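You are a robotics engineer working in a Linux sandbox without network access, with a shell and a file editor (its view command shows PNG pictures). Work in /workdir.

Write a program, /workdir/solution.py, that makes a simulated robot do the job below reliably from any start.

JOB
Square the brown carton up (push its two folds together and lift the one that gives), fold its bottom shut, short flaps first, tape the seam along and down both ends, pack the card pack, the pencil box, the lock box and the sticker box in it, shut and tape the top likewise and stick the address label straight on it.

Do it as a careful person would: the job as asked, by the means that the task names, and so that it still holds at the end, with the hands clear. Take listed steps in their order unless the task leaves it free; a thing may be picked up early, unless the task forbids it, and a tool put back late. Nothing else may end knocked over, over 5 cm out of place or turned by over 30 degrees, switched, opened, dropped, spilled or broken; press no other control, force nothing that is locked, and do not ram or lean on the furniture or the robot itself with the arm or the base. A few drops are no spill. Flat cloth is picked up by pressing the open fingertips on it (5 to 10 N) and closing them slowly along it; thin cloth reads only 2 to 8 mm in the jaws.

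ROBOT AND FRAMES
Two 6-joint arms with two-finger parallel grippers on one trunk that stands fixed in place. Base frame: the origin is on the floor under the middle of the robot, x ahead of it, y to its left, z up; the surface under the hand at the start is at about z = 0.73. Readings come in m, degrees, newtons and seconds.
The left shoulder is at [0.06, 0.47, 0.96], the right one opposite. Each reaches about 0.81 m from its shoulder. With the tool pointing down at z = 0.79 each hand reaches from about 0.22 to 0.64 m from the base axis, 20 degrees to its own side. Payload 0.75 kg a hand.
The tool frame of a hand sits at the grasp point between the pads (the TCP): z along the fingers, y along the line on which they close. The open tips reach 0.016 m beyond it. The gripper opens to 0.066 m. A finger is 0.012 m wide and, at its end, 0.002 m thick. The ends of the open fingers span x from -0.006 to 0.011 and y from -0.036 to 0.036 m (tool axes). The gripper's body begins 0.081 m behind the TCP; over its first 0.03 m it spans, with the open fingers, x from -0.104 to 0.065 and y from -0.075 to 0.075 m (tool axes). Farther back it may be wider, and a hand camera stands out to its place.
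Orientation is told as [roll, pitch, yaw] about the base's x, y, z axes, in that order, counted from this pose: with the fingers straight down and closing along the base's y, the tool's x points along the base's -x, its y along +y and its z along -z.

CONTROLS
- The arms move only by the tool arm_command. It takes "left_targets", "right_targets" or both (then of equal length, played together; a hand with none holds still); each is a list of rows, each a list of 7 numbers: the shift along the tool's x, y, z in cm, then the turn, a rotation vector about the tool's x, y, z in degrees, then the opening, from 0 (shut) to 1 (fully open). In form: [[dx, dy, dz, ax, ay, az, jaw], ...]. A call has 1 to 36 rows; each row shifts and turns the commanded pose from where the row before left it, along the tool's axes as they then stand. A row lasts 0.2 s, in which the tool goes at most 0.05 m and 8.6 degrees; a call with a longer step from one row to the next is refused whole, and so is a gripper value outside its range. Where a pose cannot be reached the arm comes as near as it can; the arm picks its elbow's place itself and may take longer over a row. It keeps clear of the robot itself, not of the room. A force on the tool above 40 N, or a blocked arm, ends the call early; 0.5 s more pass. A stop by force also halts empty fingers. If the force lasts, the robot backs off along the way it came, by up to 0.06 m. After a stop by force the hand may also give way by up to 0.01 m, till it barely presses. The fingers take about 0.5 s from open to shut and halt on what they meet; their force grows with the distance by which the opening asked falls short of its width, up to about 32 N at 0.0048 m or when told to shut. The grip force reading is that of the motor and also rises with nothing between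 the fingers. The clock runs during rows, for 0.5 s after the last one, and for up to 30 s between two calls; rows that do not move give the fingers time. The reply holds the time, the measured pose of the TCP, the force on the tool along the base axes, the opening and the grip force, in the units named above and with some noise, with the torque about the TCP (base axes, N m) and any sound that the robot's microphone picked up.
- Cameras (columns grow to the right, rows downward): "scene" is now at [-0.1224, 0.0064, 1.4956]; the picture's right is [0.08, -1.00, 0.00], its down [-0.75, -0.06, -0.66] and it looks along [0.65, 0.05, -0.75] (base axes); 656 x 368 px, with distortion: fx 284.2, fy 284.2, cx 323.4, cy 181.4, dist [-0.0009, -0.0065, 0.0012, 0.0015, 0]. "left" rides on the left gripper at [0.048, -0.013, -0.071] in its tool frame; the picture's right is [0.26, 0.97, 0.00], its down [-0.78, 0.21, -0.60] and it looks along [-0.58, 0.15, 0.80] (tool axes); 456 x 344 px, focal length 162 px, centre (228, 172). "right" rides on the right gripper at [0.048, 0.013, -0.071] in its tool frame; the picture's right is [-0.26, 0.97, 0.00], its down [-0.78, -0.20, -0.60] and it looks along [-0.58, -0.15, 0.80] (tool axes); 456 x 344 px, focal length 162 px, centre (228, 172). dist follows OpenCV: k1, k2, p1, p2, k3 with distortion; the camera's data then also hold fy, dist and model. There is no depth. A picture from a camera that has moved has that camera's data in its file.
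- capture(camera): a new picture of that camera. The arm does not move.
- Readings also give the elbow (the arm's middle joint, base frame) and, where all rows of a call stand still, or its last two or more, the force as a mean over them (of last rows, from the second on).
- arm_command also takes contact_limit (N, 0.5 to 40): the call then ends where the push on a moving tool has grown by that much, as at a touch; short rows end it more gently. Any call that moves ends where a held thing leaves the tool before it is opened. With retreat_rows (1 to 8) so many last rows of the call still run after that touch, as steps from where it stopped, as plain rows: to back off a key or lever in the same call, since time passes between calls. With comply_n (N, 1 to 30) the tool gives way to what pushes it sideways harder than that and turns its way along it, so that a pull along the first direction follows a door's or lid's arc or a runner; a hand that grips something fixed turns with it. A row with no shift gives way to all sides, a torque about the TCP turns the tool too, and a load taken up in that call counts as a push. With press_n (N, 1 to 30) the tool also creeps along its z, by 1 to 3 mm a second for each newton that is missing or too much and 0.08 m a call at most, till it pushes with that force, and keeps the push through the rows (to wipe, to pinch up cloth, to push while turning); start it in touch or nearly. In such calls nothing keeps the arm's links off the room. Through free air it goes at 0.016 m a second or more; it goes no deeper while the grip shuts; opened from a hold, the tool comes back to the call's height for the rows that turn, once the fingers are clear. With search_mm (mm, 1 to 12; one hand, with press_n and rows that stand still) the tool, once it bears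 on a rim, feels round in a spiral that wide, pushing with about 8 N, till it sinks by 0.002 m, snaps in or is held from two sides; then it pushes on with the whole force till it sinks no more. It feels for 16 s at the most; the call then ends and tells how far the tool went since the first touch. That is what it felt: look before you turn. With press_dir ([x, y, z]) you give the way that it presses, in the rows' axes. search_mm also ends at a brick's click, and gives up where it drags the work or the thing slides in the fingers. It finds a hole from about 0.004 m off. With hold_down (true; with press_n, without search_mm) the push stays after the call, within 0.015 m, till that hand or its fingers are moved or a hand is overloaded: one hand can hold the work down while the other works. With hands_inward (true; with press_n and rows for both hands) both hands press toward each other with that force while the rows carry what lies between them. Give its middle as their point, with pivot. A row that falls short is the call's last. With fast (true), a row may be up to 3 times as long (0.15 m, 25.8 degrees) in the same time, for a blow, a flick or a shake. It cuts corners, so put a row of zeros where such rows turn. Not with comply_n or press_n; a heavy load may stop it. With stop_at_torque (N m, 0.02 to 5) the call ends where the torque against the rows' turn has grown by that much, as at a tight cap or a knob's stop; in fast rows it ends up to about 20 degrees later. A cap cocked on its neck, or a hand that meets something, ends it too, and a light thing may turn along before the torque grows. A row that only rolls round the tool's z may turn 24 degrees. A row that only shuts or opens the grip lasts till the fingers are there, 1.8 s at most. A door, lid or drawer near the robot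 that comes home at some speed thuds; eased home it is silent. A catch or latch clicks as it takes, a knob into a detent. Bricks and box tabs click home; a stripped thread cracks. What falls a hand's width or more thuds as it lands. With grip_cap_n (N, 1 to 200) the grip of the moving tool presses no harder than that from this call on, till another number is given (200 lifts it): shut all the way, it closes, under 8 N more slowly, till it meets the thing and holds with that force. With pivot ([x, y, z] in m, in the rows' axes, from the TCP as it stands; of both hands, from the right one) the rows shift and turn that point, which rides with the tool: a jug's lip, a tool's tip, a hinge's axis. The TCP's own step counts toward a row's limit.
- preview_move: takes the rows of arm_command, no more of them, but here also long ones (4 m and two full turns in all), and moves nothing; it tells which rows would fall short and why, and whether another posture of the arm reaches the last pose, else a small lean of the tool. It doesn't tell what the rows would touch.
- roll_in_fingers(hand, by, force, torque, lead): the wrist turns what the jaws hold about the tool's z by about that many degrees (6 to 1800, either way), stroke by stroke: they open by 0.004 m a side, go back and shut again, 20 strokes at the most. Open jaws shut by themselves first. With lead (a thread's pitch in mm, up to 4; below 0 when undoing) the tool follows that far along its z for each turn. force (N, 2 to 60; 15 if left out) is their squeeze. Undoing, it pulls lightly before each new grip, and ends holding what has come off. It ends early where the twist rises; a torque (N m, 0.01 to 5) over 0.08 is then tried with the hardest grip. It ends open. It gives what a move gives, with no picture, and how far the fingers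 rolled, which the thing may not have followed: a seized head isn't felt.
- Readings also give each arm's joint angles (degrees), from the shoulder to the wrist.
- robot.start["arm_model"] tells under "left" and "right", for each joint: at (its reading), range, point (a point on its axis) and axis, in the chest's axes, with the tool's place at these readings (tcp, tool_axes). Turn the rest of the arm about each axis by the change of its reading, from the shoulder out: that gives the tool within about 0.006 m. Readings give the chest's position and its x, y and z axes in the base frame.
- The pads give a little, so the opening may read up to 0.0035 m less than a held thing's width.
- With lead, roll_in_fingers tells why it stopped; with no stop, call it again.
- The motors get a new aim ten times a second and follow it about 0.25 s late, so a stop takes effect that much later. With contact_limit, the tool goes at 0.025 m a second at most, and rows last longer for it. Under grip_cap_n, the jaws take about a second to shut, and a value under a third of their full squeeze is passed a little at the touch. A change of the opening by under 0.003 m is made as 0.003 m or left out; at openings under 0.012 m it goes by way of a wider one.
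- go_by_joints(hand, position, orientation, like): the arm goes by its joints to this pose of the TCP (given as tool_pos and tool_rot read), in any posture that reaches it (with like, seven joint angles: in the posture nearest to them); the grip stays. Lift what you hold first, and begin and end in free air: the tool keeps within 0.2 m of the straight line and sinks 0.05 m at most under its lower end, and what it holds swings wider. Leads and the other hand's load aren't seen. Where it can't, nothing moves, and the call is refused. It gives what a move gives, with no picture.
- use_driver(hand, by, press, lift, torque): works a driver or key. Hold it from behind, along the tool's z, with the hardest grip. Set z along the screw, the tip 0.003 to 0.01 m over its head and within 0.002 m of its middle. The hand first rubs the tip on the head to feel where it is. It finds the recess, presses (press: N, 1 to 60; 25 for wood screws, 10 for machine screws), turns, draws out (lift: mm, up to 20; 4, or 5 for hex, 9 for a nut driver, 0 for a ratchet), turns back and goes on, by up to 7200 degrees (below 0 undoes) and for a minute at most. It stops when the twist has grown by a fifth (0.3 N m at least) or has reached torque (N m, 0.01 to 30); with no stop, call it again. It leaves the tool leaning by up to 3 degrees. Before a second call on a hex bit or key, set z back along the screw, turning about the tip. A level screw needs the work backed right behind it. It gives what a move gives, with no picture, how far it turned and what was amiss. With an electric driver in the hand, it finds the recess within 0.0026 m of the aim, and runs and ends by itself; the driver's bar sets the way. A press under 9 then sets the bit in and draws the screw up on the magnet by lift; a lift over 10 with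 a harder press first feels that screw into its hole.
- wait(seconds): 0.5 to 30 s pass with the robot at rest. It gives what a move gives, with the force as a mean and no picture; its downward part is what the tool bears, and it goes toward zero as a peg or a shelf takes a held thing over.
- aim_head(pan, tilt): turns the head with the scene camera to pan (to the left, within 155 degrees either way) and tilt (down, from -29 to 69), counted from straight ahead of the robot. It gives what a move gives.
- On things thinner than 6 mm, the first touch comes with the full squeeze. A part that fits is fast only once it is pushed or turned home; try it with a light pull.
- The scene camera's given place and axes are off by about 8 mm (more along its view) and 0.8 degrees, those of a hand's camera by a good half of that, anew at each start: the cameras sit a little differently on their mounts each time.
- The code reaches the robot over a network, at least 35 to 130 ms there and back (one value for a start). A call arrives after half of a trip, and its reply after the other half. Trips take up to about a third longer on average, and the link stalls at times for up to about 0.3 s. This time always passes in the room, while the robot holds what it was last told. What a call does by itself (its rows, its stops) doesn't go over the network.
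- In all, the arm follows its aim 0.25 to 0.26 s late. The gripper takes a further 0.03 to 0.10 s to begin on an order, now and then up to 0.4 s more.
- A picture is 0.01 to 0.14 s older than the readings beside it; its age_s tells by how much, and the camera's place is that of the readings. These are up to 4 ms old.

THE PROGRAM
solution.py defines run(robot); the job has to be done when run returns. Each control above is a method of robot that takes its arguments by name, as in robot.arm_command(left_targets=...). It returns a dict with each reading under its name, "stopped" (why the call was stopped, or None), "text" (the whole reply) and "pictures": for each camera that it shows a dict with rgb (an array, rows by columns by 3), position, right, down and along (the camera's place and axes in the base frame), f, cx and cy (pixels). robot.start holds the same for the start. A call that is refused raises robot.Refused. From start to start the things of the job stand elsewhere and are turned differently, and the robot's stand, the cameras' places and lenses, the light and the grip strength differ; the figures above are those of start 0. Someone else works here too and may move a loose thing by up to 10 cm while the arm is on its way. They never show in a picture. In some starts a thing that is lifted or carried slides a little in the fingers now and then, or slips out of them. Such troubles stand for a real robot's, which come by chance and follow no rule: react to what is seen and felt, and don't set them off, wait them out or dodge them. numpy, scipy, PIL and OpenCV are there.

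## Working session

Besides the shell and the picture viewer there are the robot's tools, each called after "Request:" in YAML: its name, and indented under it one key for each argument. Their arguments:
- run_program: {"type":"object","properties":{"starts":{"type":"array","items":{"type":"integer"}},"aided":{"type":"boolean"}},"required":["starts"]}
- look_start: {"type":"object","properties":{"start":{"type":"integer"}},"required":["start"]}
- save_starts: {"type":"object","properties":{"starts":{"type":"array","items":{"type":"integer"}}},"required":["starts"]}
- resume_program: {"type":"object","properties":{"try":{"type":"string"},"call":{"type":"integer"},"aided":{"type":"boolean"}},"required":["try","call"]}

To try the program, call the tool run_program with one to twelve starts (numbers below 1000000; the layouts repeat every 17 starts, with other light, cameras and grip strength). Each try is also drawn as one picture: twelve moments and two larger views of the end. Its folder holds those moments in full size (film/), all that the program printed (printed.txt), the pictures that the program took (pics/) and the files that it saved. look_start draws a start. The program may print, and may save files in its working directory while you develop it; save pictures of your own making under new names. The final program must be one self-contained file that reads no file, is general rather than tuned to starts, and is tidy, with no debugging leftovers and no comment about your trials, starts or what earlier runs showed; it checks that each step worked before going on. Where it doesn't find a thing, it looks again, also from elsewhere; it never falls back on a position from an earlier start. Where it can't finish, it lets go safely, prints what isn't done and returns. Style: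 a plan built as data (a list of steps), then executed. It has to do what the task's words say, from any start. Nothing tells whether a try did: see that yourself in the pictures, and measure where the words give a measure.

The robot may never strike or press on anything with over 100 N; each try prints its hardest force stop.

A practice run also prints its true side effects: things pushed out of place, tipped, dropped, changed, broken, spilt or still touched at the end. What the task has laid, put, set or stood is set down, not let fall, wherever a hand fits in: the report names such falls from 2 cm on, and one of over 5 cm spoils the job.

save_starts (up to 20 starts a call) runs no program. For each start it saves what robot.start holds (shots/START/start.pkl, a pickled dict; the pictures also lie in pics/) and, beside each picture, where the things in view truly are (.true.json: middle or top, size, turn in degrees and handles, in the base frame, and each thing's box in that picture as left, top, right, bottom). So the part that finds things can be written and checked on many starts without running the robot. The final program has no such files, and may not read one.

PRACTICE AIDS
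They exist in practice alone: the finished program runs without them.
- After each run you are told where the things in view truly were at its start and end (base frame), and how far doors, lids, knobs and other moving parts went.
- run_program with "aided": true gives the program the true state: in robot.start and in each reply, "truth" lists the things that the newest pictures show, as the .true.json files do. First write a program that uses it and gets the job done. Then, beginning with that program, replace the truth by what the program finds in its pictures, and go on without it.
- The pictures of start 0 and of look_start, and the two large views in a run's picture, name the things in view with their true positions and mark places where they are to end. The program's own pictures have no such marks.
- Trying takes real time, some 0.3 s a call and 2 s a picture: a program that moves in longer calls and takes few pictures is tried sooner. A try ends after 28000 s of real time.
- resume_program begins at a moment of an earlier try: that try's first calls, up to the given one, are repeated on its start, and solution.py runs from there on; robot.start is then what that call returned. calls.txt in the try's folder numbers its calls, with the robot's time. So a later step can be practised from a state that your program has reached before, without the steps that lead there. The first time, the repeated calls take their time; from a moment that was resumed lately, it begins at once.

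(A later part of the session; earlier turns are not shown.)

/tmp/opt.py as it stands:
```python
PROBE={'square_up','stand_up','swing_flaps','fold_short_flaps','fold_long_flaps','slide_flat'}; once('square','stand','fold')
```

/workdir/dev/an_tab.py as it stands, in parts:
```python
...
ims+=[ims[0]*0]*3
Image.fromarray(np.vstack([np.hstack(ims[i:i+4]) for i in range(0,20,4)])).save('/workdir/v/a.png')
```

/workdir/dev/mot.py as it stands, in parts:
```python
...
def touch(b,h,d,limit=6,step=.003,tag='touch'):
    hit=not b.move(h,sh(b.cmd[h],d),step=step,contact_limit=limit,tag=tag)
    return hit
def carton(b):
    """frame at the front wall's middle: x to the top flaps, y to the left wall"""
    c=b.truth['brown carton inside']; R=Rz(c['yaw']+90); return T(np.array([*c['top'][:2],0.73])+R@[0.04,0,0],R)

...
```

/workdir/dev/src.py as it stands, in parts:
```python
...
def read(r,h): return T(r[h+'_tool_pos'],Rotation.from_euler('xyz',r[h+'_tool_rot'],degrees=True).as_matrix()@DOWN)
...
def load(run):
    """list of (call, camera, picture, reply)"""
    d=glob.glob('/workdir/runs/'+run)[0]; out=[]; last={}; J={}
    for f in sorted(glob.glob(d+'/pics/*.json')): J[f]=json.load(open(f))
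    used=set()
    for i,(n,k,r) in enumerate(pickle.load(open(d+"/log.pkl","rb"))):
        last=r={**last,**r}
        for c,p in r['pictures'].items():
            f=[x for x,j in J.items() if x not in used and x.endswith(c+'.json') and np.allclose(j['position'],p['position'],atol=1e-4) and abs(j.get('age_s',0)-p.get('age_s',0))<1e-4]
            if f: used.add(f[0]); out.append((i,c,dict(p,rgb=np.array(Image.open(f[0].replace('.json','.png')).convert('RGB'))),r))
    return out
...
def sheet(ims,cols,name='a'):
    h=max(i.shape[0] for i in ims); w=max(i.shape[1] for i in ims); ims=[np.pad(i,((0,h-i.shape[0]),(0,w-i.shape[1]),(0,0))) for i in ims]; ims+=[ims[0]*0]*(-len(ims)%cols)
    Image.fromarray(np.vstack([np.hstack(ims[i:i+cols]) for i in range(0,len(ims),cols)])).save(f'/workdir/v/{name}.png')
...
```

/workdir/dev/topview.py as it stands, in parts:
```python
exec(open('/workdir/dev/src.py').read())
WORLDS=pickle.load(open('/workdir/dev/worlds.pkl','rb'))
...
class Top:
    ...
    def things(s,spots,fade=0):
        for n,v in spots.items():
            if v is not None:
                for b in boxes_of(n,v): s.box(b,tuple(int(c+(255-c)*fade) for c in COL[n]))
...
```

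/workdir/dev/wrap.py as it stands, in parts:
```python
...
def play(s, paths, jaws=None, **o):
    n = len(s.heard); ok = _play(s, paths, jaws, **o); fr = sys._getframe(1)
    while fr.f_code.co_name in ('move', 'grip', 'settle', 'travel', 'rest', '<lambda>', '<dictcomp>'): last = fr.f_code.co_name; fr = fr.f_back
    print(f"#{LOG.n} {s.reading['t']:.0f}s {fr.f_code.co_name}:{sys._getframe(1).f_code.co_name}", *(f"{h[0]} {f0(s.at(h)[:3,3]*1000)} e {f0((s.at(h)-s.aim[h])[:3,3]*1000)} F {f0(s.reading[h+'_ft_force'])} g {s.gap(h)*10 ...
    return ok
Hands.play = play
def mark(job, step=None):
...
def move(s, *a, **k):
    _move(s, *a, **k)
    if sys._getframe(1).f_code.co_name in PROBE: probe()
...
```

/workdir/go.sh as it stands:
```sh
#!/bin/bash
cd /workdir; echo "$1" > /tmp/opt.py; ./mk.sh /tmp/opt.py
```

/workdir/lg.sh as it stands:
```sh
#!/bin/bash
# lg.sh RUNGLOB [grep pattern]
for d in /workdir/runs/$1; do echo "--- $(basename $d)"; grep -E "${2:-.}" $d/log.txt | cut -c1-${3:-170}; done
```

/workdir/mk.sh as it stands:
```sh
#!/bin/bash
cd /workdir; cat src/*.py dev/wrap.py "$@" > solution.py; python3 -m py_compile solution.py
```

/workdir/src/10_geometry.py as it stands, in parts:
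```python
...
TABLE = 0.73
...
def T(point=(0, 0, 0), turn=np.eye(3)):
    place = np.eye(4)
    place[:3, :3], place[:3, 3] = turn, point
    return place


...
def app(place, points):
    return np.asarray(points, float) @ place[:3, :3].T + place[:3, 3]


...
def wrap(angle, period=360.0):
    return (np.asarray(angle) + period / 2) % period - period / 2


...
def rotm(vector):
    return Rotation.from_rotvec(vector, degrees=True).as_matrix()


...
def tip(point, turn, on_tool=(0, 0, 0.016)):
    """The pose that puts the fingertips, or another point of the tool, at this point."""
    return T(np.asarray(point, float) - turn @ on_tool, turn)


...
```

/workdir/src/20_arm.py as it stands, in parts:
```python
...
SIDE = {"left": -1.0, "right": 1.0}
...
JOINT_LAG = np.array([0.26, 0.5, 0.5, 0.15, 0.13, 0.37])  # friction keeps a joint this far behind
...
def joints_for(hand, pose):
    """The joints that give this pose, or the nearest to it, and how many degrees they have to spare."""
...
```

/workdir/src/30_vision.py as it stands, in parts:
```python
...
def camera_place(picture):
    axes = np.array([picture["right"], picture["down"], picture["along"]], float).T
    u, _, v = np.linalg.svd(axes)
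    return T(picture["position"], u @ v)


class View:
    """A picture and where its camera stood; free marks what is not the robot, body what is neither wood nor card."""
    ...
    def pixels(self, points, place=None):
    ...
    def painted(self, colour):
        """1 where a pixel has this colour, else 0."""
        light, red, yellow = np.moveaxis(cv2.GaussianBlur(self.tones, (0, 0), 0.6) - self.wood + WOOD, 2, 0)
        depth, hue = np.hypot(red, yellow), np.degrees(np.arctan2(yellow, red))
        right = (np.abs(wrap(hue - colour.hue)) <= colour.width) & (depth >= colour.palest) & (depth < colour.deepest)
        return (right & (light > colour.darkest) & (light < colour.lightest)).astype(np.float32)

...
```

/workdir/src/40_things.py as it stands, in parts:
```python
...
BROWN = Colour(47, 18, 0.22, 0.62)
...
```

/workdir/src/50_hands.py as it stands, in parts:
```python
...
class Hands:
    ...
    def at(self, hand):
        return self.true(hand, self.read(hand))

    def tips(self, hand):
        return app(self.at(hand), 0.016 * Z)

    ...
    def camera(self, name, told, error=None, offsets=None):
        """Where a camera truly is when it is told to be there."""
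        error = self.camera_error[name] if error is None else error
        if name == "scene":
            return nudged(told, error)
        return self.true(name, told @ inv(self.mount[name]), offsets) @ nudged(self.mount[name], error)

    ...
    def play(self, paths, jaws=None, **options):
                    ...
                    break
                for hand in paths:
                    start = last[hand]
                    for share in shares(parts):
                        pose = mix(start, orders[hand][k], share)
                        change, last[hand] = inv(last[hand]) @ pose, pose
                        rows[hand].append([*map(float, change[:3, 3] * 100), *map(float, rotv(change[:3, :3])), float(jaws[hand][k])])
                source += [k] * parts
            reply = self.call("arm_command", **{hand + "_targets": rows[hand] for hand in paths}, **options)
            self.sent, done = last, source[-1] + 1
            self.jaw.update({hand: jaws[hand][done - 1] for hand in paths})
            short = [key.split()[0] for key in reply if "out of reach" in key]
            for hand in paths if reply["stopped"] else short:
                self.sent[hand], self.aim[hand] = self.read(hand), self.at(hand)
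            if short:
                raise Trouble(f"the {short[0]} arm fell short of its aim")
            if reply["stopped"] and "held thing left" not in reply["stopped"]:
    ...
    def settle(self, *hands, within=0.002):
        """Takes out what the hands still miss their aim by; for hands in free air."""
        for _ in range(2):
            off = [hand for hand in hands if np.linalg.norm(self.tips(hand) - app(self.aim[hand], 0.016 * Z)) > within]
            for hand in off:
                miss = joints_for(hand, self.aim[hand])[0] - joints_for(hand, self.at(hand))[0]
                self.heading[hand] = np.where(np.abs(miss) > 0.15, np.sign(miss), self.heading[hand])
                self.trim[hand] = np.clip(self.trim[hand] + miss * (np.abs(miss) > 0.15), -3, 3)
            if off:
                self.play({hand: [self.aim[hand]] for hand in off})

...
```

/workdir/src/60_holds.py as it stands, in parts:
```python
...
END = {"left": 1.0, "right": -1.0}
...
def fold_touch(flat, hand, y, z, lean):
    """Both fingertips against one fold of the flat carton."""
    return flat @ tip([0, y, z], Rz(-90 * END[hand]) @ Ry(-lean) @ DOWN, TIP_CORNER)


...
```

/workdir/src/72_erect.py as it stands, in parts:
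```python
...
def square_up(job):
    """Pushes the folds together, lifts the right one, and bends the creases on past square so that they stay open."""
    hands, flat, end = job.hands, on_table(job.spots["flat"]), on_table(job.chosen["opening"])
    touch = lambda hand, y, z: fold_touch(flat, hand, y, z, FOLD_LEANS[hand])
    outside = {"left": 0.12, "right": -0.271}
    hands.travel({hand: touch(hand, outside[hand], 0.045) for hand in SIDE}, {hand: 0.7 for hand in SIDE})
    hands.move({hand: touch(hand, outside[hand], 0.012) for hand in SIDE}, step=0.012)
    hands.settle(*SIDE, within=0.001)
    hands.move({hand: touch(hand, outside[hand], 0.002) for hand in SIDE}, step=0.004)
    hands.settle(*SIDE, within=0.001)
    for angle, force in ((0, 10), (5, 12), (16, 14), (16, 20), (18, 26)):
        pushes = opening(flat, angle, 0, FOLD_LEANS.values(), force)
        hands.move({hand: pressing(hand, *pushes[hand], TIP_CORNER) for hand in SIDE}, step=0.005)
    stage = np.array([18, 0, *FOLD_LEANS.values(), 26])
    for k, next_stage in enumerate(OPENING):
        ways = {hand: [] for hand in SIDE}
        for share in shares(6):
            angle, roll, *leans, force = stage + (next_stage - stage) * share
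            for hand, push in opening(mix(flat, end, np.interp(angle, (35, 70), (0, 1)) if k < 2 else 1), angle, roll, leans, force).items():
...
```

```bash
cd /workdir; for s in 0 4 16; do sed -n '/square the/,$p' runs/076_start$s/log.txt | grep -v TRUE | cut -c1-130; done; cat dev/e13.py | head -38
```

```text
== 36 [4] square the carton up
#37 82s square_up:travel l 456,14,790 e 3,-1,1 F 0,-1,-0 g 46.0 | r 299,-367,787 e -1,1,-0 F 4,1,-3 g 46.0 | 
#38 84s square_up:move l 455,15,759 e 2,1,3 F 1,-0,2 g 46.0 | r 295,-368,753 e -5,0,-1 F -2,0,2 g 46.0 | 
#40 84s square_up:settle l 454,16,754 e 0,2,-2 F -8,8,2 g 46.0 | r 304,-367,755 e 4,1,0 F -2,0,3 g 46.0 | 
#41 85s square_up:settle l 455,15,755 e 2,0,-1 F -1,1,1 g 46.0 | r 299,-368,755 e -1,-0,0 F 4,1,-4 g 46.0 | 
#42 86s square_up:move l 455,14,747 e 2,0,1 F -9,8,4 g 46.2 | r 298,-369,748 e -3,-1,3 F -14,-6,27 g 44.3 | 
   STOP stopped in row 1 (right hand): the force on the tool passed its limit at 49 N (the readings are from after the
#44 87s square_up:settle l 456,14,751 e 0,0,0 F -9,9,2 g 46.0 | r 297,-369,748 e 0,0,0 F -2,-0,4 g 45.6 | 
   STOP stopped in row 4 (right hand): the force on the tool passed its limit at 54 N (the readings are from after the
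#45 88s square_up:move l 451,1,759 e 0,0,0 F 1,-3,0 g 46.0 | r 300,-369,748 e 0,0,0 F -2,-0,3 g 43.7 | 
Trouble a move was stopped by a force
real 116
== 66 [4] square the carton up
#67 135s square_up:travel l 342,4,790 e -2,-2,1 F -1,-0,1 g 46.0 | r 337,-408,787 e -1,-1,-1 F 3,1,-2 g 46.0 | 
#68 136s square_up:move l 342,5,756 e -2,-1,-0 F -0,1,3 g 46.0 | r 333,-408,753 e -5,-1,-2 F -3,0,3 g 46.0 | 
#70 137s square_up:settle l 345,6,755 e 1,1,-1 F 1,-1,0 g 46.0 | r 343,-406,755 e 5,0,0 F -4,-0,2 g 46.0 | 
#71 138s square_up:settle l 344,7,754 e 0,2,-2 F 1,1,2 g 46.0 | r 336,-406,754 e -2,1,-0 F 3,-1,-5 g 46.0 | 
#72 139s square_up:move l 344,7,747 e 0,1,0 F -2,4,8 g 45.6 | r 336,-406,749 e -2,0,5 F -8,-4,22 g 44.8 | 
   STOP stopped in row 1 (right hand): the force on the tool passed its limit at 44 N (the readings are from after the
#74 140s square_up:settle l 344,5,747 e 0,0,0 F -1,-0,3 g 46.0 | r 336,-406,750 e 0,0,0 F -4,-1,7 g 45.2 | 
   STOP stopped in row 4 (right hand): the force on the tool passed its limit at 46 N (the readings are from after the
#75 141s square_up:move l 343,-12,758 e 0,0,0 F 2,-2,-0 g 46.0 | r 337,-406,750 e 0,0,0 F -3,-0,6 g 45.6 | 
Trouble a move was stopped by a force
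real 177
== 61 [4] square the carton up
#62 118s square_up:travel l 451,18,788 e -1,-3,-1 F -0,0,2 g 46.5 | r 363,-383,787 e -1,-0,-1 F 4,0,-3 g 46.0 | 
#63 119s square_up:move l 451,18,756 e -1,-2,-0 F 1,-0,2 g 46.5 | r 361,-382,754 e -4,0,-1 F -1,0,3 g 46.0 | 
#65 120s square_up:settle l 454,24,753 e 2,4,-3 F -5,5,2 g 46.5 | r 368,-381,754 e 3,1,-0 F -4,0,2 g 46.0 | 
#66 120s square_up:settle l 451,20,752 e -1,-0,-4 F 4,-4,-2 g 46.5 | r 364,-383,755 e -1,-0,0 F 3,1,-4 g 46.0 | 
#67 122s square_up:move l 451,19,748 e -1,-1,2 F -7,9,4 g 46.5 | r 363,-382,749 e -2,0,4 F -6,-2,17 g 45.8 | 
   STOP stopped in row 1 (right hand): the force on the tool passed its limit at 43 N (the readings are from after the
#69 123s square_up:settle l 453,18,748 e 0,0,0 F 2,-2,3 g 47.1 | r 363,-382,749 e 0,0,0 F -3,-2,5 g 45.0 | 
   STOP stopped in row 6 (right hand): the force on the tool passed its limit at 43 N (the readings are from after the
#70 124s square_up:move l 441,0,755 e 0,0,0 F -7,6,1 g 46.5 | r 363,-382,749 e 0,0,0 F -3,-1,6 g 44.9 | 
Trouble a move was stopped by a force
real 157
def body(b):
    C=flat_frame(b)
    b.call('aim_head',pan=-8,tilt=52)
    RL=lambda t:Rz(-90)@Ry(-t)@R0; RR=lambda t:Rz(90)@Ry(-t)@R0
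    cor=(-.006,0,.016)
    L=lambda y,z,t: C@tip([0,y,z],RL(t),cor); R=lambda y,z,t: C@tip([0,y,z],RR(t),cor)
    D=lambda y,z: C@tip([0,y,z],Rz(45)@R0)
    b.swing('right',D(-.09,.05),tag='over'); b.move('right',D(-.09,.003),step=.008,tag='press'); b.move('right',D(-.045,.003),step=.008,tag='drag')
    b.move('right',D(-.045,.06),tag='up'); b.pic('scene'); C=flat_frame(b)
    tl,tr=13,22
    b.play({'left':b.jpath('left',L(.12,.05,tl)),'right':b.jpath('right',R(-.275,.05,tr))},{'left':.7,'right':.7},tag='over')
    b.move2([L(.118,.04,tl),L(.118,.022,tl)],[R(-.27,.04,tr),R(-.27,.027,tr)],step=.012,tag='down')
    touch(b,'left',[0,0,-.035]); touch(b,'right',[0,0,-.035])
    zl=app(inv(C)@b.at('left'),cor)[2]; zr=app(inv(C)@b.at('right'),cor)[2]
    b.move2([L(.095,zl,tl)],[R(-.257,zr+.001,tr)],step=.005,tag='in')
    b.move('right',R(-.247,zr+.013,tr),R(-.239,zr+.041,tr),step=.005,tag='lift')
    for k in range(8):
        snap(b); th=b.fresh['brown carton left wall']['now']
        if th>8: break
        b.move('right',sh(b.cmd['right'],[-.001,.006,0.001]),step=.003)
    else: return
    def both(th,psi,tl,tr,push,up):
        u=np.array([np.cos(np.radians(psi)),np.sin(np.radians(psi))]); a=np.radians(th-psi); w=np.array([-np.cos(a),np.sin(a)])
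        H=np.array([-.105,.004]); pl=H+.21*u; pr=H+.15*w; d=unit(pl-pr)*push/2
        return L(*(pl-d+[0,zl+up-.004]),tl),R(*(pr+d+[0,zr+up-.012]),tr)
    def go(a,c,n,tag):
        P=[both(*(np.array(a)+(np.array(c)-a)*(i+1)/n)) for i in range(n)]
        b.move2([p[0] for p in P],[p[1] for p in P],step=.008,turn=4,tag=tag); snap(b); return c
    s=(35,0,20,20,.015,0); go(s,s,1,'35')
    s=go(s,(80,0,45,10,.01,0),4,'80'); snap(b,'left','right')
    s=go(s,(105,12,55,0,.01,.006),4,'105'); snap(b,'left','right')
    s=go(s,(135,25,70,0,.01,.008),4,'135'); snap(b,'left','right')
    s=go(s,(110,8,60,0,.01,.006),4,'110')
    s=go(s,(90,0,50,0,.0,.002),3,'90')
    s=go(s,(70,0,50,0,-.02,.002),2,'off')
    b.call('wait',seconds=5); snap(b)
    s=go(s,(50,0,50,0,-.03,.002),2,'off')
    b.call('wait',seconds=20); snap(b)
```

```bash
cd /workdir; cat > dev/ed.py <<'E'
def sub(p,a,b):
    p='/workdir/'+p; s=open(p).read(); assert s.count(a)==1,(p,s.count(a),a); open(p,'w').write(s.replace(a,b))
def between(p,a,b,new):
    p='/workdir/'+p; s=open(p).read(); i=s.index(a); j=s.index(b,i) if b else len(s); open(p,'w').write(s[:i]+new+s[j:])
E
python3 - <<'E'
exec(open('/workdir/dev/ed.py').read())
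sub('src/60_holds.py','''    """Both fingertips against one fold of the flat carton."""
    return flat @ tip([0, y, z],''','''    """Both fingertips against one fold of the flat carton, their heels no lower than the table."""
    return flat @ tip([0, y, max(z, 0.016 * np.sin(np.radians(lean)) - 0.001 * END[hand])],''')
sub('src/72_erect.py','''    hands.move({hand: touch(hand, outside[hand], 0.012) for hand in SIDE}, step=0.012)
    hands.settle(*SIDE, within=0.001)
    hands.move({hand: touch(hand, outside[hand], 0.002) for hand in SIDE}, step=0.004)
    hands.settle(*SIDE, within=0.001)
''','''    hands.move({hand: touch(hand, outside[hand], 0.016) for hand in SIDE}, step=0.012)
    hands.settle(*SIDE)
    hands.move({hand: touch(hand, outside[hand], 0) for hand in SIDE}, step=0.004)
''')
sub('dev/wrap.py',"    return ok\n","    LOG.items.append(('joints', {}, {h: (sys._getframe(1).f_code.co_name, joints_for(h, s.sent[h])[0], joints_for(h, s.read(h))[0], joints_for(h, s.aim[h])[0] - s.offsets[h], s.heading[h].copy(), s.trim[h].copy()) for h in paths} | {'pictures': {}}))\n    return ok\n")
E
cat > dev/an_set.py <<'E'
exec(open('/workdir/dev/src.py').read())
# commanded change against achieved change for the settling calls
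D=[]
for f in glob.glob('/workdir/runs/07[56]_*/log.pkl'):
    L=pickle.load(open(f,'rb')); M={h:read(L[0][2],h) for h in SIDE}; q={h:joints_for(h,M[h])[0] for h in SIDE}; c=dict(q); last={h:np.zeros(6) for h in SIDE}
    for n,k,r in L[1:]:
        if n!='arm_command': continue
        for h in SIDE:
            rows=k.get(h+'_targets')
            if not rows: continue
            for row in rows: M[h]=M[h]@T(np.array(row[:3])/100,rotm(row[3:6]))
            if r.get('stopped'): M[h]=read(r,h)
            c2,q2=joints_for(h,M[h])[0],joints_for(h,read(r,h))[0]
            if len(rows)==1 and not r.get('stopped'): D.append((c2-c[h],q2-q[h],c[h]-q[h],c2-q2))
            c[h],q[h]=c2,q2
D=np.array(D); print(len(D))
import matplotlib; matplotlib.use('Agg'); import matplotlib.pyplot as P
f,A=P.subplots(2,3,figsize=(12,7))
for j,a in enumerate(A.flat): a.scatter(D[:,0,j],D[:,1,j],s=12); a.axline((0,0),slope=1,c='k',lw=.5); a.grid(); a.set_title(j+1)
P.tight_layout(); P.savefig('/workdir/v/a.png',dpi=70)
E
python3 dev/an_set.py
```

```text
54Traceback (most recent call last):
  File "/workdir/dev/an_set.py", line 17, in <module>
    import matplotlib; matplotlib.use('Agg'); import matplotlib.pyplot as P
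    ^^^^^^^^^^^^^^^^^
ModuleNotFoundError: No module named 'matplotlib'
```

```bash
cd /workdir; sed -i '/^import matplotlib/,$d' dev/an_set.py; cat >> dev/an_set.py <<'E'
for j in range(6):
    d=D[np.abs(D[:,0,j])>.1][:,:,j]; s=np.sign(d[:,0]); rev=s*d[:,2]<s*np.median(D[:,3,j])
    o=np.argsort(np.abs(d[:,0])); print('q',j+1,'gap after:',np.median((s*d[:,3])[s>0]).round(2),np.median((s*d[:,3])[s<0]).round(2),' cmd>got',' '.join(f"{abs(a):.1f}>{b*np.sign(a):.1f}{'r' if r else ''}" for (a,b,_,_),r in zip(d[o],rev[o]))[:420])
E
python3 dev/an_set.py
```

```text
54
q 1 gap after: 0.26 0.26  cmd>got 0.1>-0.0r 0.2>-0.0 0.2>0.0 0.2>-0.0r 0.2>-0.0r 0.2>-0.0r 0.2>-0.0 0.3>0.0r 0.5>-0.0r 0.6>0.6r 0.7>0.3r 0.7>0.5 0.7>0.0r 0.7>0.3r 0.7>0.2r 0.7>0.4r 0.7>0.4 0.8>0.6 0.8>0.7 0.8>0.8 0.8>0.3r 0.8>0.8 0.9>0.4r 0.9>0.7 0.9>0.4r 0.9>0.2r 0.9>0.4r 0.9>0.6r 1.0>0.5r 1.0>0.3r 1.1>0.8r 1.1>0.7r 1.2>1.1r 1.7>1.2r
q 2 gap after: -0.34 1.84  cmd>got 0.2>0.1 0.2>0.0 0.3>0.4 0.4>0.4r 0.5>0.5 1.1>1.2 1.2>0.2r 1.2>0.7 1.2>-0.0 1.3>0.5r 1.3>0.4 1.3>0.0 1.3>0.2r 1.3>0.1r 1.3>0.1 1.3>0.2r 1.4>0.5 1.4>0.0 1.4>0.3 1.6>0.4r 2.1>1.0r 2.2>0.8r 2.2>2.5 2.2>2.0 2.2>2.1r 2.4>1.2r 2.4>2.3 2.5>2.6 2.7>3.0 2.9>2.6 2.9>3.0 3.4>2.0r 3.4>3.5 3.5>3.7 4.1>2.9r 6.4>4.8r
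q 3 gap after: -0.01 0.9  cmd>got 0.2>0.2 0.2>-0.0r 0.2>0.2 0.3>1.0 0.5>0.8 0.6>1.2 0.7>-0.1r 0.8>-0.1r 0.9>0.1 0.9>0.8 1.1>1.0r 1.1>0.8 1.1>0.8 1.2>0.2r 1.2>1.1r 1.2>0.4r 1.2>0.2r 1.2>0.6 1.2>0.2r 1.3>0.5r 1.3>1.2 1.3>0.7 1.4>0.3r 1.4>1.3 1.4>1.2 1.4>0.3r 1.5>0.7r 1.5>1.2 1.5>0.6r 1.5>0.8 1.6>0.5r 1.6>0.9r 1.6>0.9r 1.7>0.7r 1.7>1.7 1.7>0.6r 1.8>0.8r 1.9>1.1r 1.9>0.9r 1.9>0.7r 2.0>1.0r 2.0>1.5r 2.1>0.5r 2.4>2.3 6.5>6.2
q 4 gap after: 0.25 0.18  cmd>got 0.2>2.0 0.3>0.5 0.3>0.3r 0.5>0.2r 0.5>0.4r 0.5>0.3 0.5>0.6 0.5>0.3 0.5>1.0 0.5>0.3r 0.5>0.3 0.5>0.3r 0.6>0.0r 0.6>0.6 0.6>0.9 0.6>0.3r 0.6>0.9 0.6>0.7 0.7>0.7r 0.8>0.9 0.8>0.9r 0.9>0.6 0.9>0.5 1.5>1.1
q 5 gap after: 0.1 0.15  cmd>got 0.2>0.3 0.2>0.5 0.3>0.8 0.3>0.9 0.4>0.5 0.4>0.6 0.4>-0.0r 0.4>0.6 0.4>0.3r 0.5>0.6 0.5>0.6 0.5>0.2 0.5>0.3 0.5>0.1 0.6>0.7r 0.7>0.2 0.7>1.1 0.8>0.9 0.8>1.3 0.8>0.9 0.9>0.9 0.9>1.3 0.9>0.6r 1.0>0.8 1.1>1.2 1.1>1.8 1.5>1.5r 1.9>1.4r 2.0>1.7r 2.1>1.3r 3.4>3.3r 3.4>3.3r 3.5>3.6 3.6>3.0r 3.6>3.0r 3.6>3.2r 3.7>3.7r 4.0>3.4r 4.0>3.2r 4.1>3.7r
q 6 gap after: 0.35 0.24  cmd>got 0.2>-0.1r 0.2>0.4 0.4>0.2 0.5>1.1 0.6>0.2r 0.7>0.5r 0.8>0.5 0.9>-0.9r 0.9>0.1r 0.9>0.4r 0.9>0.1r 0.9>0.3r 0.9>0.3r 0.9>0.6r 1.0>0.3r 1.0>0.3r 1.0>0.9 1.0>0.2r 1.0>0.5r 1.0>0.6r 1.0>0.3r 1.0>0.6r 1.1>0.5r 1.1>0.6r 1.1>0.7r 1.2>0.2 1.2>1.6 1.2>1.1r 1.2>1.2 1.3>0.1r 1.3>0.6r 1.4>1.4 1.4>0.6r 1.6>1.8 1.6>1.2 1.7>2.3 2.0>1.5 2.1>2.4 2.2>1.9r 2.9>2.9 3.2>3.2r
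```

```bash
cd /workdir; python3 - <<'E'
exec(open('/workdir/dev/ed.py').read())
between('src/50_hands.py','        for _ in range(2):\n            off','            if off:','''        for doubt in (0.5, 0.0):
            off = [hand for hand in hands if np.linalg.norm(self.tips(hand) - app(self.aim[hand], 0.016 * Z)) > within]
            for hand in off:
                miss = joints_for(hand, self.aim[hand])[0] - joints_for(hand, self.at(hand))[0]
                reversal = (np.sign(miss) - self.heading[hand]) * (np.abs(miss) > 0.15)
                self.heading[hand] = self.heading[hand] + reversal
                self.trim[hand] = np.clip(self.trim[hand] + miss * (np.abs(miss) > 0.15) - doubt * reversal * JOINT_LAG, -3, 3)
''')
sub('dev/src.py',"        last=r={**last,**r}","        if n=='joints': continue\n        last=r={**last,**r}")
E
./go.sh "PROBE={'square_up','stand_up','swing_flaps','fold_short_flaps','fold_long_flaps'}; once('square','stand','fold')"
```

```text
(no output)
```

Request:
run_program:
  starts: [0,4,14]
  aided: true

```text
start 0: the program ran to its end; ended at 96 s after 51 calls; force stops 0; side effects: parcel right is still touched; parcel back is still touched; parcel left is still touched; picture: runs/077_start0/film.png
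truly, at the start (base frame, m): card pack middle [0.397, 0.423, 0.742], turned -14.0 degrees; brown carton inside top [0.407, 0.0, 0.808], turned -134.0 degrees; pencil box middle [0.278, 0.277, 0.739], turned 106.0 degrees; lock box middle [0.389, 0.323, 0.746], turned -43.0 degrees; sticker box middle [0.323, 0.151, 0.744], turned -155.0 degrees; address label middle [0.429, 0.184, 0.806], turned -79.0 degrees; brown carton front bottom flap middle [0.375, 0.031, 0.732], turned to 0.0 degrees (shut 90.0, open 0.0); brown carton left bottom flap middle [0.399, 0.05, 0.738], turned to 0.0 degrees (shut 90.0, open 0.0); brown carton back bottom flap middle [0.272, -0.078, 0.741], turned to 0.0 degrees (shut 90.0, open 0.0); brown carton left wall middle [0.457, -0.005, 0.738], turned to 2.0 degrees (shut 90.0, open 0.0); brown carton back wall middle [0.333, -0.136, 0.741], turned to 178.0 degrees (shut 90.0, open 0.0); brown carton left top flap middle [0.515, -0.06, 0.738], turned to 0.0 degrees (shut 90.0, open 0.0); brown carton front top flap middle [0.497, -0.085, 0.732], turned to 0.0 degrees (shut 90.0, open 0.0); brown carton back top flap middle [0.393, -0.193, 0.741], turned to 0.0 degrees (shut 90.0, open 0.0); label feeder middle [0.481, 0.194, 0.767], turned -79.0 degrees; carton leaflet middle [0.728, -0.15, 0.863], turned -93.0 degrees
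truly, at the end (base frame, m): brown carton middle [0.418, -0.106, 0.74], turned -112.0 degrees; card pack middle [0.397, 0.423, 0.742], turned -14.0 degrees; brown carton inside top [0.385, -0.089, 0.818], turned -112.0 degrees; pencil box middle [0.278, 0.277, 0.739], turned 106.0 degrees; lock box middle [0.389, 0.323, 0.746], turned -43.0 degrees; sticker box middle [0.323, 0.151, 0.744], turned -155.0 degrees; address label middle [0.429, 0.184, 0.806], turned -79.0 degrees; brown carton left wall middle [0.431, -0.076, 0.755], turned to 9.8 degrees (shut 90.0, open 0.0); brown carton right wall middle [0.352, -0.272, 0.759], turned to 9.8 degrees (shut 90.0, open 0.0); brown carton left bottom flap middle [0.357, -0.046, 0.758], turned to 0.4 degrees (shut 90.0, open 0.0); brown carton back wall middle [0.365, -0.242, 0.774], turned to 170.2 degrees (shut 90.0, open 0.0); brown carton left top flap middle [0.505, -0.106, 0.752], turned to 0.0 degrees (shut 90.0, open 0.0); brown carton right bottom flap middle [0.278, -0.242, 0.762], turned to 0.0 degrees (shut 90.0, open 0.0); brown carton right top flap middle [0.427, -0.301, 0.756], turned to -0.0 degrees (shut 90.0, open 0.0); brown carton front bottom flap middle [0.341, -0.074, 0.743], turned to 0.2 degrees (shut 90.0, open 0.0); brown carton back bottom flap middle [0.287, -0.211, 0.777], turned to 0.0 degrees (shut 90.0, open 0.0)
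truly, parts that move: brown carton front bottom flap turns from 90 (shut) to 0 (open) degrees: 0 at the start, 0 to 0.2 on the way, 0.2 at the end; brown carton left bottom flap turns from 90 (shut) to 0 (open) degrees: 0 at the start, 0 to 0.5 on the way, 0.4 at the end; brown carton back bottom flap turns from 90 (shut) to 0 (open) degrees: 0 at the start, 0 to 0 on the way, 0 at the end; brown carton left wall turns from 90 (shut) to 0 (open) degrees: 2 at the start, 2 to 16.6 on the way, 9.8 at the end; brown carton back wall turns from 90 (shut) to 0 (open) degrees: 178 at the start, 163.4 to 178 on the way, 170.2 at the end; brown carton left top flap turns from 90 (shut) to 0 (open) degrees: 0 at the start, 0 to 0 on the way, 0 at the end; brown carton front top flap turns from 90 (shut) to 0 (open) degrees: 0 at the start, 0 to 0 on the way, 0 at the end; brown carton back top flap turns from 90 (shut) to 0 (open) degrees: 0 at the start, 0 to 0 on the way, 0 at the end

start 4: the program ran to its end; ended at 174 s after 101 calls; force stops 0; side effects: none; picture: runs/077_start4/film.png
truly, at the start (base frame, m): card pack middle [0.268, 0.144, 0.742], turned -98.0 degrees; brown carton inside top [0.347, -0.125, 0.808], turned -90.0 degrees; pencil box middle [0.395, 0.068, 0.739], turned -7.0 degrees; lock box middle [0.321, 0.248, 0.746], turned 62.0 degrees; sticker box middle [0.466, 0.265, 0.744], turned -93.0 degrees; address label middle [0.53, 0.11, 0.806], turned -90.0 degrees; brown carton left bottom flap middle [0.307, -0.095, 0.738], turned to 0.0 degrees (shut 90.0, open 0.0); brown carton left wall middle [0.387, -0.095, 0.738], turned to 2.0 degrees (shut 90.0, open 0.0); brown carton front bottom flap middle [0.303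, -0.125, 0.732], turned to 0.0 degrees (shut 90.0, open 0.0); brown carton left top flap middle [0.467, -0.095, 0.738], turned to 0.0 degrees (shut 90.0, open 0.0); brown carton front top flap middle [0.471, -0.125, 0.732], turned to 0.0 degrees (shut 90.0, open 0.0); brown carton back bottom flap middle [0.303, -0.275, 0.741], turned to 0.0 degrees (shut 90.0, open 0.0); brown carton back wall middle [0.387, -0.275, 0.741], turned to 178.0 degrees (shut 90.0, open 0.0); brown carton back top flap middle [0.471, -0.275, 0.741], turned to 0.0 degrees (shut 90.0, open 0.0); label feeder middle [0.583, 0.11, 0.767], turned -90.0 degrees
truly, at the end (base frame, m): brown carton middle [0.324, -0.114, 0.732], turned -89.0 degrees; card pack middle [0.307, 0.348, 0.742], turned -179.0 degrees; brown carton inside top [0.284, -0.115, 0.809], turned -89.0 degrees; pencil box middle [0.439, 0.365, 0.739], turned 180.0 degrees; lock box middle [0.321, 0.248, 0.746], turned 62.0 degrees; sticker box middle [0.466, 0.265, 0.744], turned -93.0 degrees; address label middle [0.53, 0.11, 0.806], turned -90.0 degrees; brown carton back wall middle [0.327, -0.264, 0.741], turned to 178.0 degrees (shut 90.0, open 0.0); brown carton back top flap middle [0.411, -0.262, 0.741], turned to 0.1 degrees (shut 90.0, open 0.0); brown carton back bottom flap middle [0.243, -0.266, 0.741], turned to 0.1 degrees (shut 90.0, open 0.0); red tape gun middle [0.406, -0.526, 0.759], turned 10.0 degrees; brown carton front top flap middle [0.408, -0.113, 0.732], turned to -0.0 degrees (shut 90.0, open 0.0); brown carton front bottom flap middle [0.24, -0.116, 0.732], turned to -0.0 degrees (shut 90.0, open 0.0); brown carton left wall middle [0.323, -0.084, 0.738], turned to 2.0 degrees (shut 90.0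, open 0.0); brown carton left top flap middle [0.403, -0.083, 0.738], turned to 0.0 degrees (shut 90.0, open 0.0); brown carton left bottom flap middle [0.243, -0.086, 0.738], turned to 0.0 degrees (shut 90.0, open 0.0)
truly, parts that move: brown carton left bottom flap turns from 90 (shut) to 0 (open) degrees: 0 at the start, 0 to 0 on the way, 0 at the end; brown carton left wall turns from 90 (shut) to 0 (open) degrees: 2 at the start, 2 to 2 on the way, 2 at the end; brown carton front bottom flap turns from 90 (shut) to 0 (open) degrees: 0 at the start, 0 to 0 on the way, -0 at the end; brown carton left top flap turns from 90 (shut) to 0 (open) degrees: 0 at the start, 0 to 0 on the way, 0 at the end; brown carton front top flap turns from 90 (shut) to 0 (open) degrees: 0 at the start, 0 to 0 on the way, -0 at the end; brown carton back bottom flap turns from 90 (shut) to 0 (open) degrees: 0 at the start, 0 to 0.1 on the way, 0.1 at the end; brown carton back wall turns from 90 (shut) to 0 (open) degrees: 178 at the start, 178 to 178 on the way, 178 at the end; brown carton back top flap turns from 90 (shut) to 0 (open) degrees: 0 at the start, 0 to 0.1 on the way, 0.1 at the end

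start 14: the program ran to its end; ended at 139 s after 86 calls; force stops 0; side effects: parcel cards on the floor; parcel cards was dropped, not set down; picture: runs/077_start14/film.png
truly, at the start (base frame, m): card pack middle [0.382, 0.125, 0.742], turned -87.0 degrees; brown carton inside top [0.447, -0.075, 0.808], turned -90.0 degrees; pencil box middle [0.55, 0.074, 0.739], turned -6.0 degrees; lock box middle [0.482, 0.229, 0.746], turned 33.0 degrees; sticker box middle [0.477, 0.318, 0.744], turned -27.0 degrees; address label middle [0.63, 0.16, 0.806], turned -90.0 degrees; brown carton front bottom flap middle [0.403, -0.075, 0.732], turned to 0.0 degrees (shut 90.0, open 0.0); brown carton left bottom flap middle [0.407, -0.045, 0.738], turned to 0.0 degrees (shut 90.0, open 0.0); brown carton back bottom flap middle [0.403, -0.225, 0.741], turned to 0.0 degrees (shut 90.0, open 0.0); brown carton left wall middle [0.487, -0.045, 0.738], turned to 2.0 degrees (shut 90.0, open 0.0); brown carton back wall middle [0.487, -0.225, 0.741], turned to 178.0 degrees (shut 90.0, open 0.0); brown carton left top flap middle [0.567, -0.045, 0.738], turned to 0.0 degrees (shut 90.0, open 0.0); brown carton front top flap middle [0.571, -0.075, 0.732], turned to 0.0 degrees (shut 90.0, open 0.0); brown carton back top flap middle [0.571, -0.225, 0.741], turned to 0.0 degrees (shut 90.0, open 0.0)
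truly, at the end (base frame, m): brown carton middle [0.416, -0.08, 0.732], turned -89.0 degrees; card pack middle [0.556, 0.134, 0.012], turned -61.0 degrees; brown carton inside top [0.376, -0.08, 0.808], turned -89.0 degrees; pencil box middle [0.55, 0.074, 0.739], turned -6.0 degrees; lock box middle [0.482, 0.229, 0.746], turned 33.0 degrees; sticker box middle [0.477, 0.318, 0.744], turned -27.0 degrees; address label middle [0.63, 0.16, 0.806], turned -90.0 degrees; brown carton back bottom flap middle [0.334, -0.23, 0.741], turned to 0.0 degrees (shut 90.0, open 0.0); brown carton back wall middle [0.418, -0.23, 0.741], turned to 178.0 degrees (shut 90.0, open 0.0); red tape gun middle [0.506, -0.476, 0.759], turned 10.0 degrees; brown carton back top flap middle [0.501, -0.229, 0.741], turned to 0.0 degrees (shut 90.0, open 0.0); brown carton front bottom flap middle [0.332, -0.081, 0.732], turned to 0.0 degrees (shut 90.0, open 0.0); brown carton left bottom flap middle [0.336, -0.05, 0.738], turned to 0.0 degrees (shut 90.0, open 0.0); brown carton left wall middle [0.416, -0.05, 0.738], turned to 2.0 degrees (shut 90.0, open 0.0); brown carton front top flap middle [0.5, -0.079, 0.732], turned to -0.0 degrees (shut 90.0, open 0.0); brown carton left top flap middle [0.496, -0.049, 0.738], turned to 0.3 degrees (shut 90.0, open 0.0)
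truly, parts that move: brown carton front bottom flap turns from 90 (shut) to 0 (open) degrees: 0 at the start, 0 to 0 on the way, 0 at the end; brown carton left bottom flap turns from 90 (shut) to 0 (open) degrees: 0 at the start, 0 to 0 on the way, 0 at the end; brown carton back bottom flap turns from 90 (shut) to 0 (open) degrees: 0 at the start, 0 to 0 on the way, 0 at the end; brown carton left wall turns from 90 (shut) to 0 (open) degrees: 2 at the start, 2 to 2 on the way, 2 at the end; brown carton back wall turns from 90 (shut) to 0 (open) degrees: 178 at the start, 178 to 178 on the way, 178 at the end; brown carton left top flap turns from 90 (shut) to 0 (open) degrees: 0 at the start, 0 to 0.3 on the way, 0.3 at the end; brown carton front top flap turns from 90 (shut) to 0 (open) degrees: 0 at the start, 0 to 0 on the way, -0 at the end; brown carton back top flap turns from 90 (shut) to 0 (open) degrees: 0 at the start, 0 to 0 on the way, 0 at the end
```

```bash
cd /workdir; ./lg.sh '077*' '^==|Trouble|Error|STOP|SHORT|OWN|real' 150
```

```text
--- 077_start0
== 0 [0] look over the table
== 25 [1] choose where to work
== 25 [2] make room
== 25 [3] bring the flat carton into reach
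== 34 [4] square the carton up
   STOP stopped in row 6 (left hand): the arm was blocked (hand on something outside); the commanded pose is now the m
Trouble a move was stopped by a force
real 147
--- 077_start14
== 0 [0] look over the table
== 25 [1] choose where to work
== 25 [2] make room
== 40 [3] bring the flat carton into reach
== 49 [4] square the carton up
Trouble the carton has not stayed open
real 201
--- 077_start4
== 0 [0] look over the table
== 25 [1] choose where to work
== 25 [2] make room
== 55 [3] bring the flat carton into reach
== 64 [4] square the carton up
Trouble the carton has not stayed open
real 246
```

```bash
cd /workdir; for s in 0 4 14; do sed -n '/square the/,$p' runs/077_start$s/log.txt | sed 's/square_up://' | tr '\n' '~' | sed 's/~   TRUE//g' | tr '~' '\n' | head -12| cut -c1-150; done;  sed -n '/make room/,/bring/p' runs/077_start14/log.txt | cut -c1-100
```

```text
== 34 [4] square the carton up
#35 82s travel l 458,16,791 e 2,0,2 F -2,2,0 g 46.0 | r 300,-366,787 e -2,-0,-1 F 4,1,-4 g 46.0 | 
#36 84s move l 457,17,764 e 2,0,4 F 2,-2,2 g 46.0 | r 296,-367,758 e -5,-1,-1 F -1,0,2 g 46.0 |   LW=2
#38 84s settle l 454,19,755 e -1,3,-5 F -9,9,2 g 46.0 | r 303,-366,758 e 2,-1,-0 F -3,-0,1 g 46.0 | 
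#39 85s settle l 456,17,755 e 1,0,-5 F 8,-8,-4 g 46.0 | r 299,-367,758 e -2,-1,-0 F 3,0,-2 g 46.0 | 
#40 86s move l 457,16,748 e 2,-0,1 F -8,7,3 g 46.0 | r 296,-367,749 e -5,-2,-0 F -4,-0,6 g 45.8 |   LW=2
#42 89s move l 441,-3,750 e 20,21,-4 F -8,19,4 g 46.0 | r 309,-355,752 e -2,-9,-2 F -7,-10,4 g 46.0 |   LW=2
#44 90s move l 445,-4,752 e 30,26,-4 F 7,5,-0 g 46.0 | r 311,-354,756 e -1,-10,-3 F -2,-10,-2 g 46.0 |   LW=4 at 312,-148,740 yaw -22
#46 92s move l 445,-4,755 e 36,33,-6 F -2,17,-1 g 46.0 | r 312,-350,784 e -2,-12,-5 F -6,-13,-4 g 46.0 |   LW=16 at 314,-147,756 yaw -21
#48 94s move l 447,-3,754 e 57,51,-13 F 7,16,-3 g 46.0 | r 314,-348,786 e -2,-15,-5 F -6,-18,-1 g 46.0 |   LW=17 at 316,-146,756 yaw -21
   STOP stopped in row 6 (left hand): the arm was blocked (hand on something outside); the commanded pose is now the m
#50 96s move l 450,-0,753 e 0,0,0 F 0,2,-1 g 46.0 | r 316,-348,791 e 0,0,0 F 0,-1,2 g 46.0 | 
== 64 [4] square the carton up
#65 135s travel l 333,3,791 e -0,-2,2 F -4,6,1 g 46.0 | r 342,-407,786 e -1,-0,-2 F 5,0,-3 g 46.0 | 
#66 137s move l 334,1,764 e 1,-4,4 F -1,1,2 g 46.0 | r 338,-408,757 e -4,-1,-2 F -2,1,2 g 46.0 |   LW=2
#68 138s settle l 333,6,759 e -0,1,-1 F 1,-1,2 g 46.0 | r 343,-407,758 e 1,0,-0 F -3,1,2 g 46.0 | 
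#69 139s move l 332,7,747 e -1,2,0 F -4,8,7 g 45.6 | r 344,-407,750 e 2,0,0 F -2,0,4 g 46.0 |   LW=2
#71 141s move l 324,-24,757 e 1,-0,-1 F -2,4,1 g 46.0 | r 344,-385,751 e 5,-1,0 F 0,-1,2 g 46.0 |   LW=2
#73 142s move l 322,-27,758 e 1,1,-4 F -0,1,0 g 46.0 | r 342,-380,755 e 3,1,0 F 4,-0,-5 g 46.0 |   LW=2
#75 144s move l 319,-32,760 e -0,1,-6 F -0,0,-3 g 46.0 | r 338,-373,784 e 1,1,-0 F 4,-0,-3 g 46.0 |   LW=2
#77 146s move l 313,-42,768 e -0,1,-8 F 1,-1,-3 g 46.0 | r 336,-367,786 e 0,0,2 F 2,-0,-1 g 46.0 |   LW=2
#79 147s move l 307,-53,779 e -0,1,-6 F 0,0,-4 g 46.0 | r 334,-358,790 e 0,1,0 F 3,-0,-3 g 46.0 |   LW=2
#81 149s move l 324,-25,760 e -0,3,-8 F 4,-7,-3 g 46.0 | r 338,-353,830 e 1,0,0 F -0,-0,-4 g 46.0 |   LW=2
#83 155s move l 407,10,762 e -1,2,-3 F 0,-1,1 g 46.0 | r 444,-220,892 e -0,2,2 F -6,-3,-1 g 46.0 |   LW=2
== 49 [4] square the carton up
#50 104s travel l 420,34,789 e -3,-1,-0 F 1,0,2 g 46.6 | r 411,-377,788 e -2,0,1 F 1,0,2 g 46.0 | 
#51 105s move l 420,35,758 e -3,1,-2 F -2,2,2 g 46.6 | r 411,-377,759 e -2,-0,1 F -1,0,3 g 46.0 |   LW=2
#53 106s settle l 423,35,760 e -1,0,-1 F -4,4,1 g 46.6 | r 413,-377,758 e 0,0,-1 F -3,-0,2 g 46.0 | 
#54 107s move l 424,34,747 e 1,-0,1 F -5,7,4 g 46.6 | r 414,-377,751 e 1,0,1 F -4,-1,8 g 45.3 |   LW=2
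#56 110s move l 406,-0,757 e -1,-0,0 F -4,6,2 g 46.6 | r 418,-364,751 e 7,-15,-1 F -4,-10,9 g 45.8 |   LW=2
#58 111s move l 403,-6,759 e -1,-1,-1 F -2,3,0 g 46.6 | r 412,-346,754 e 2,-1,-3 F 2,-1,-2 g 46.0 |   LW=2
#60 113s move l 399,-11,762 e -2,-1,-4 F -0,1,-2 g 46.6 | r 410,-337,783 e 1,-1,-2 F 2,-1,-4 g 46.0 |   LW=2
#62 114s move l 390,-24,768 e -1,0,-6 F -0,0,-4 g 46.6 | r 408,-327,785 e 2,-1,-1 F 0,-1,-3 g 46.0 |   LW=2
#64 116s move l 379,-38,777 e -2,0,-6 F 0,-1,-3 g 46.6 | r 405,-316,790 e 1,-1,-2 F 1,-0,-4 g 46.0 |   LW=2
#66 118s move l 406,-2,759 e -1,2,-8 F 6,-7,-4 g 46.6 | r 408,-317,828 e -0,-0,-2 F -0,-0,-4 g 46.0 |   LW=2
#68 121s move l 443,-34,766 e 0,0,-1 F 1,-1,2 g 46.6 | r 443,-266,890 e 1,-1,-1 F -6,-3,0 g 46.0 |   LW=2
== 25 [2] make room
#28 64s take:travel l 386,124,816 e 0,-1,0 F -4,4,0 g 66.0 | 
#31 65s take:travel l 384,123,791 e -0,1,-0 F 1,-1,2 g 66.0 | 
#32 66s take:move l 384,123,749 e -1,1,-2 F 1,-1,2 g 66.0 | 
#33 69s take:grip l 384,123,749 e -0,1,-2 F 2,-0,6 g 55.7 | 
#34 70s take:move l 383,125,791 e -2,2,-6 F 0,-1,-4 g 55.7 | 
#35 74s park:travel l 464,455,769 e -1,-0,-2 F 0,-1,1 g 55.7 | 
#36 74s set_down:settle l 463,455,769 e -2,-0,-2 F -6,0,0 g 55.7 | 
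#37 75s set_down:settle l 467,456,771 e 2,1,0 F 3,-0,-4 g 55.7 | 
#38 76s set_down:move l 467,455,751 e 4,0,2 F 1,-0,2 g 55.7 | 
#39 78s set_down:grip l 467,457,750 e 4,1,1 F -2,-1,3 g 65.6 | thud
#40 79s park:move l 466,456,800 e 1,1,-1 F 2,0,-3 g 65.6 | 
== 40 [3] bring the flat carton into reach
```

```bash
cd /workdir; cat > dev/t.py <<'E'
exec(open('/workdir/dev/topview.py').read())
L=load('077_start14'); job=None
ims=[p['rgb'] for i,c,p,r in L if c=='scene']; im=cv2.resize(ims[1][40:260,120:520],None,fx=2,fy=2)
t=Top(WORLDS[14][1],S=600); t.things(WORLDS[14][0]); sheet([im,t.im],2)
E
python3 dev/t.py
```

```text
(no output)
```

View /workdir/v/a.png

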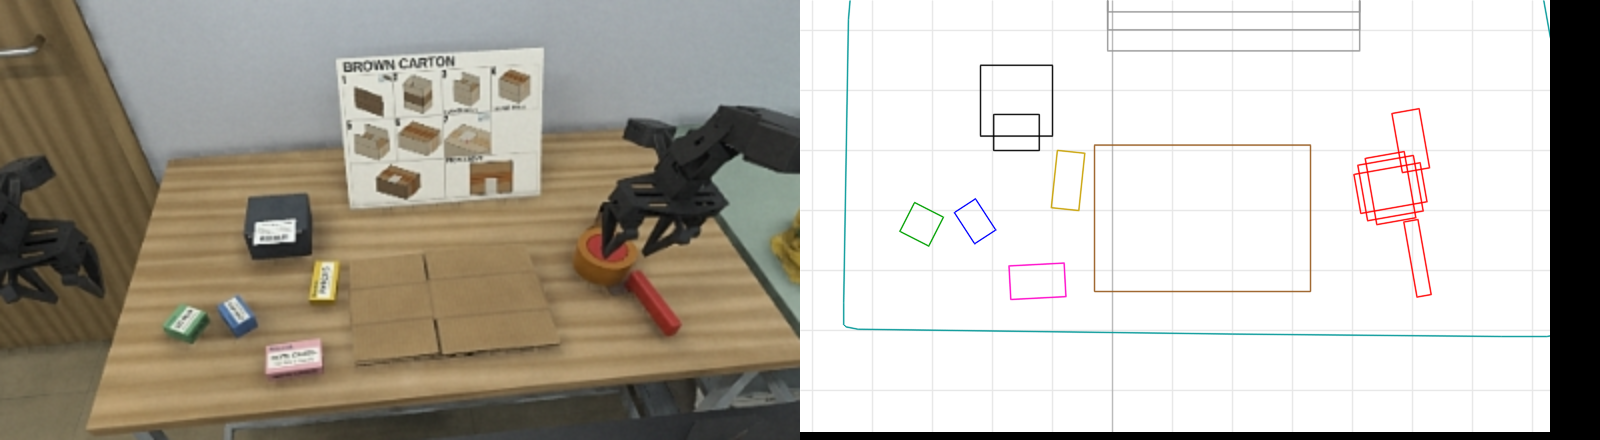

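```bash
cd /workdir; cat >> dev/src.py <<'E'
import io
class Unpick(pickle.Unpickler):
    def persistent_load(s,n): return globals()[n]
def job_at(run,call=None):
    m=pickle.load(open(glob.glob('/workdir/runs/'+run)[0]+'/marks.pkl','rb')); return Unpick(io.BytesIO(m[call if call is not None else max(m)])).load()[0]
def views_of(run,job,calls=None):
    out=[]
    for i,c,p,r in load(run):
        if calls is None or i in calls:
            v=View(p,job.hands.camera(c,camera_place(p))); v.name,v.told,v.call,v.reply=c,camera_place(p),i,r; out.append(v)
    return out
E
python3 - <<'E'
exec(open('/workdir/dev/ed.py').read())
sub('dev/src.py',"""enumerate(pickle.load(open(d+"/log.pkl","rb"))):
        if n=='joints': continue
""","""enumerate(x for x in pickle.load(open(d+"/log.pkl","rb")) if x[0]!='joints'):
""")
E
cat > dev/t.py <<'E'
exec(open('/workdir/dev/topview.py').read())
j=job_at('077_start14',25); v=[v for v in views_of('077_start14',j,range(1,8)) if v.name=='scene'][0]
im=v.rgb.copy(); cv2.polylines(im,[v.pixels(np.c_[j.table[:,0],np.full(len(j.table),TABLE)]).astype(np.int32)],True,(255,0,0))
m=(v.painted(BROWN._replace(darkest=-0.35))*255).astype(np.uint8)
sheet([im,np.dstack([m]*3)],2)
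E
python3 dev/t.py
```

```text
(no output)
```

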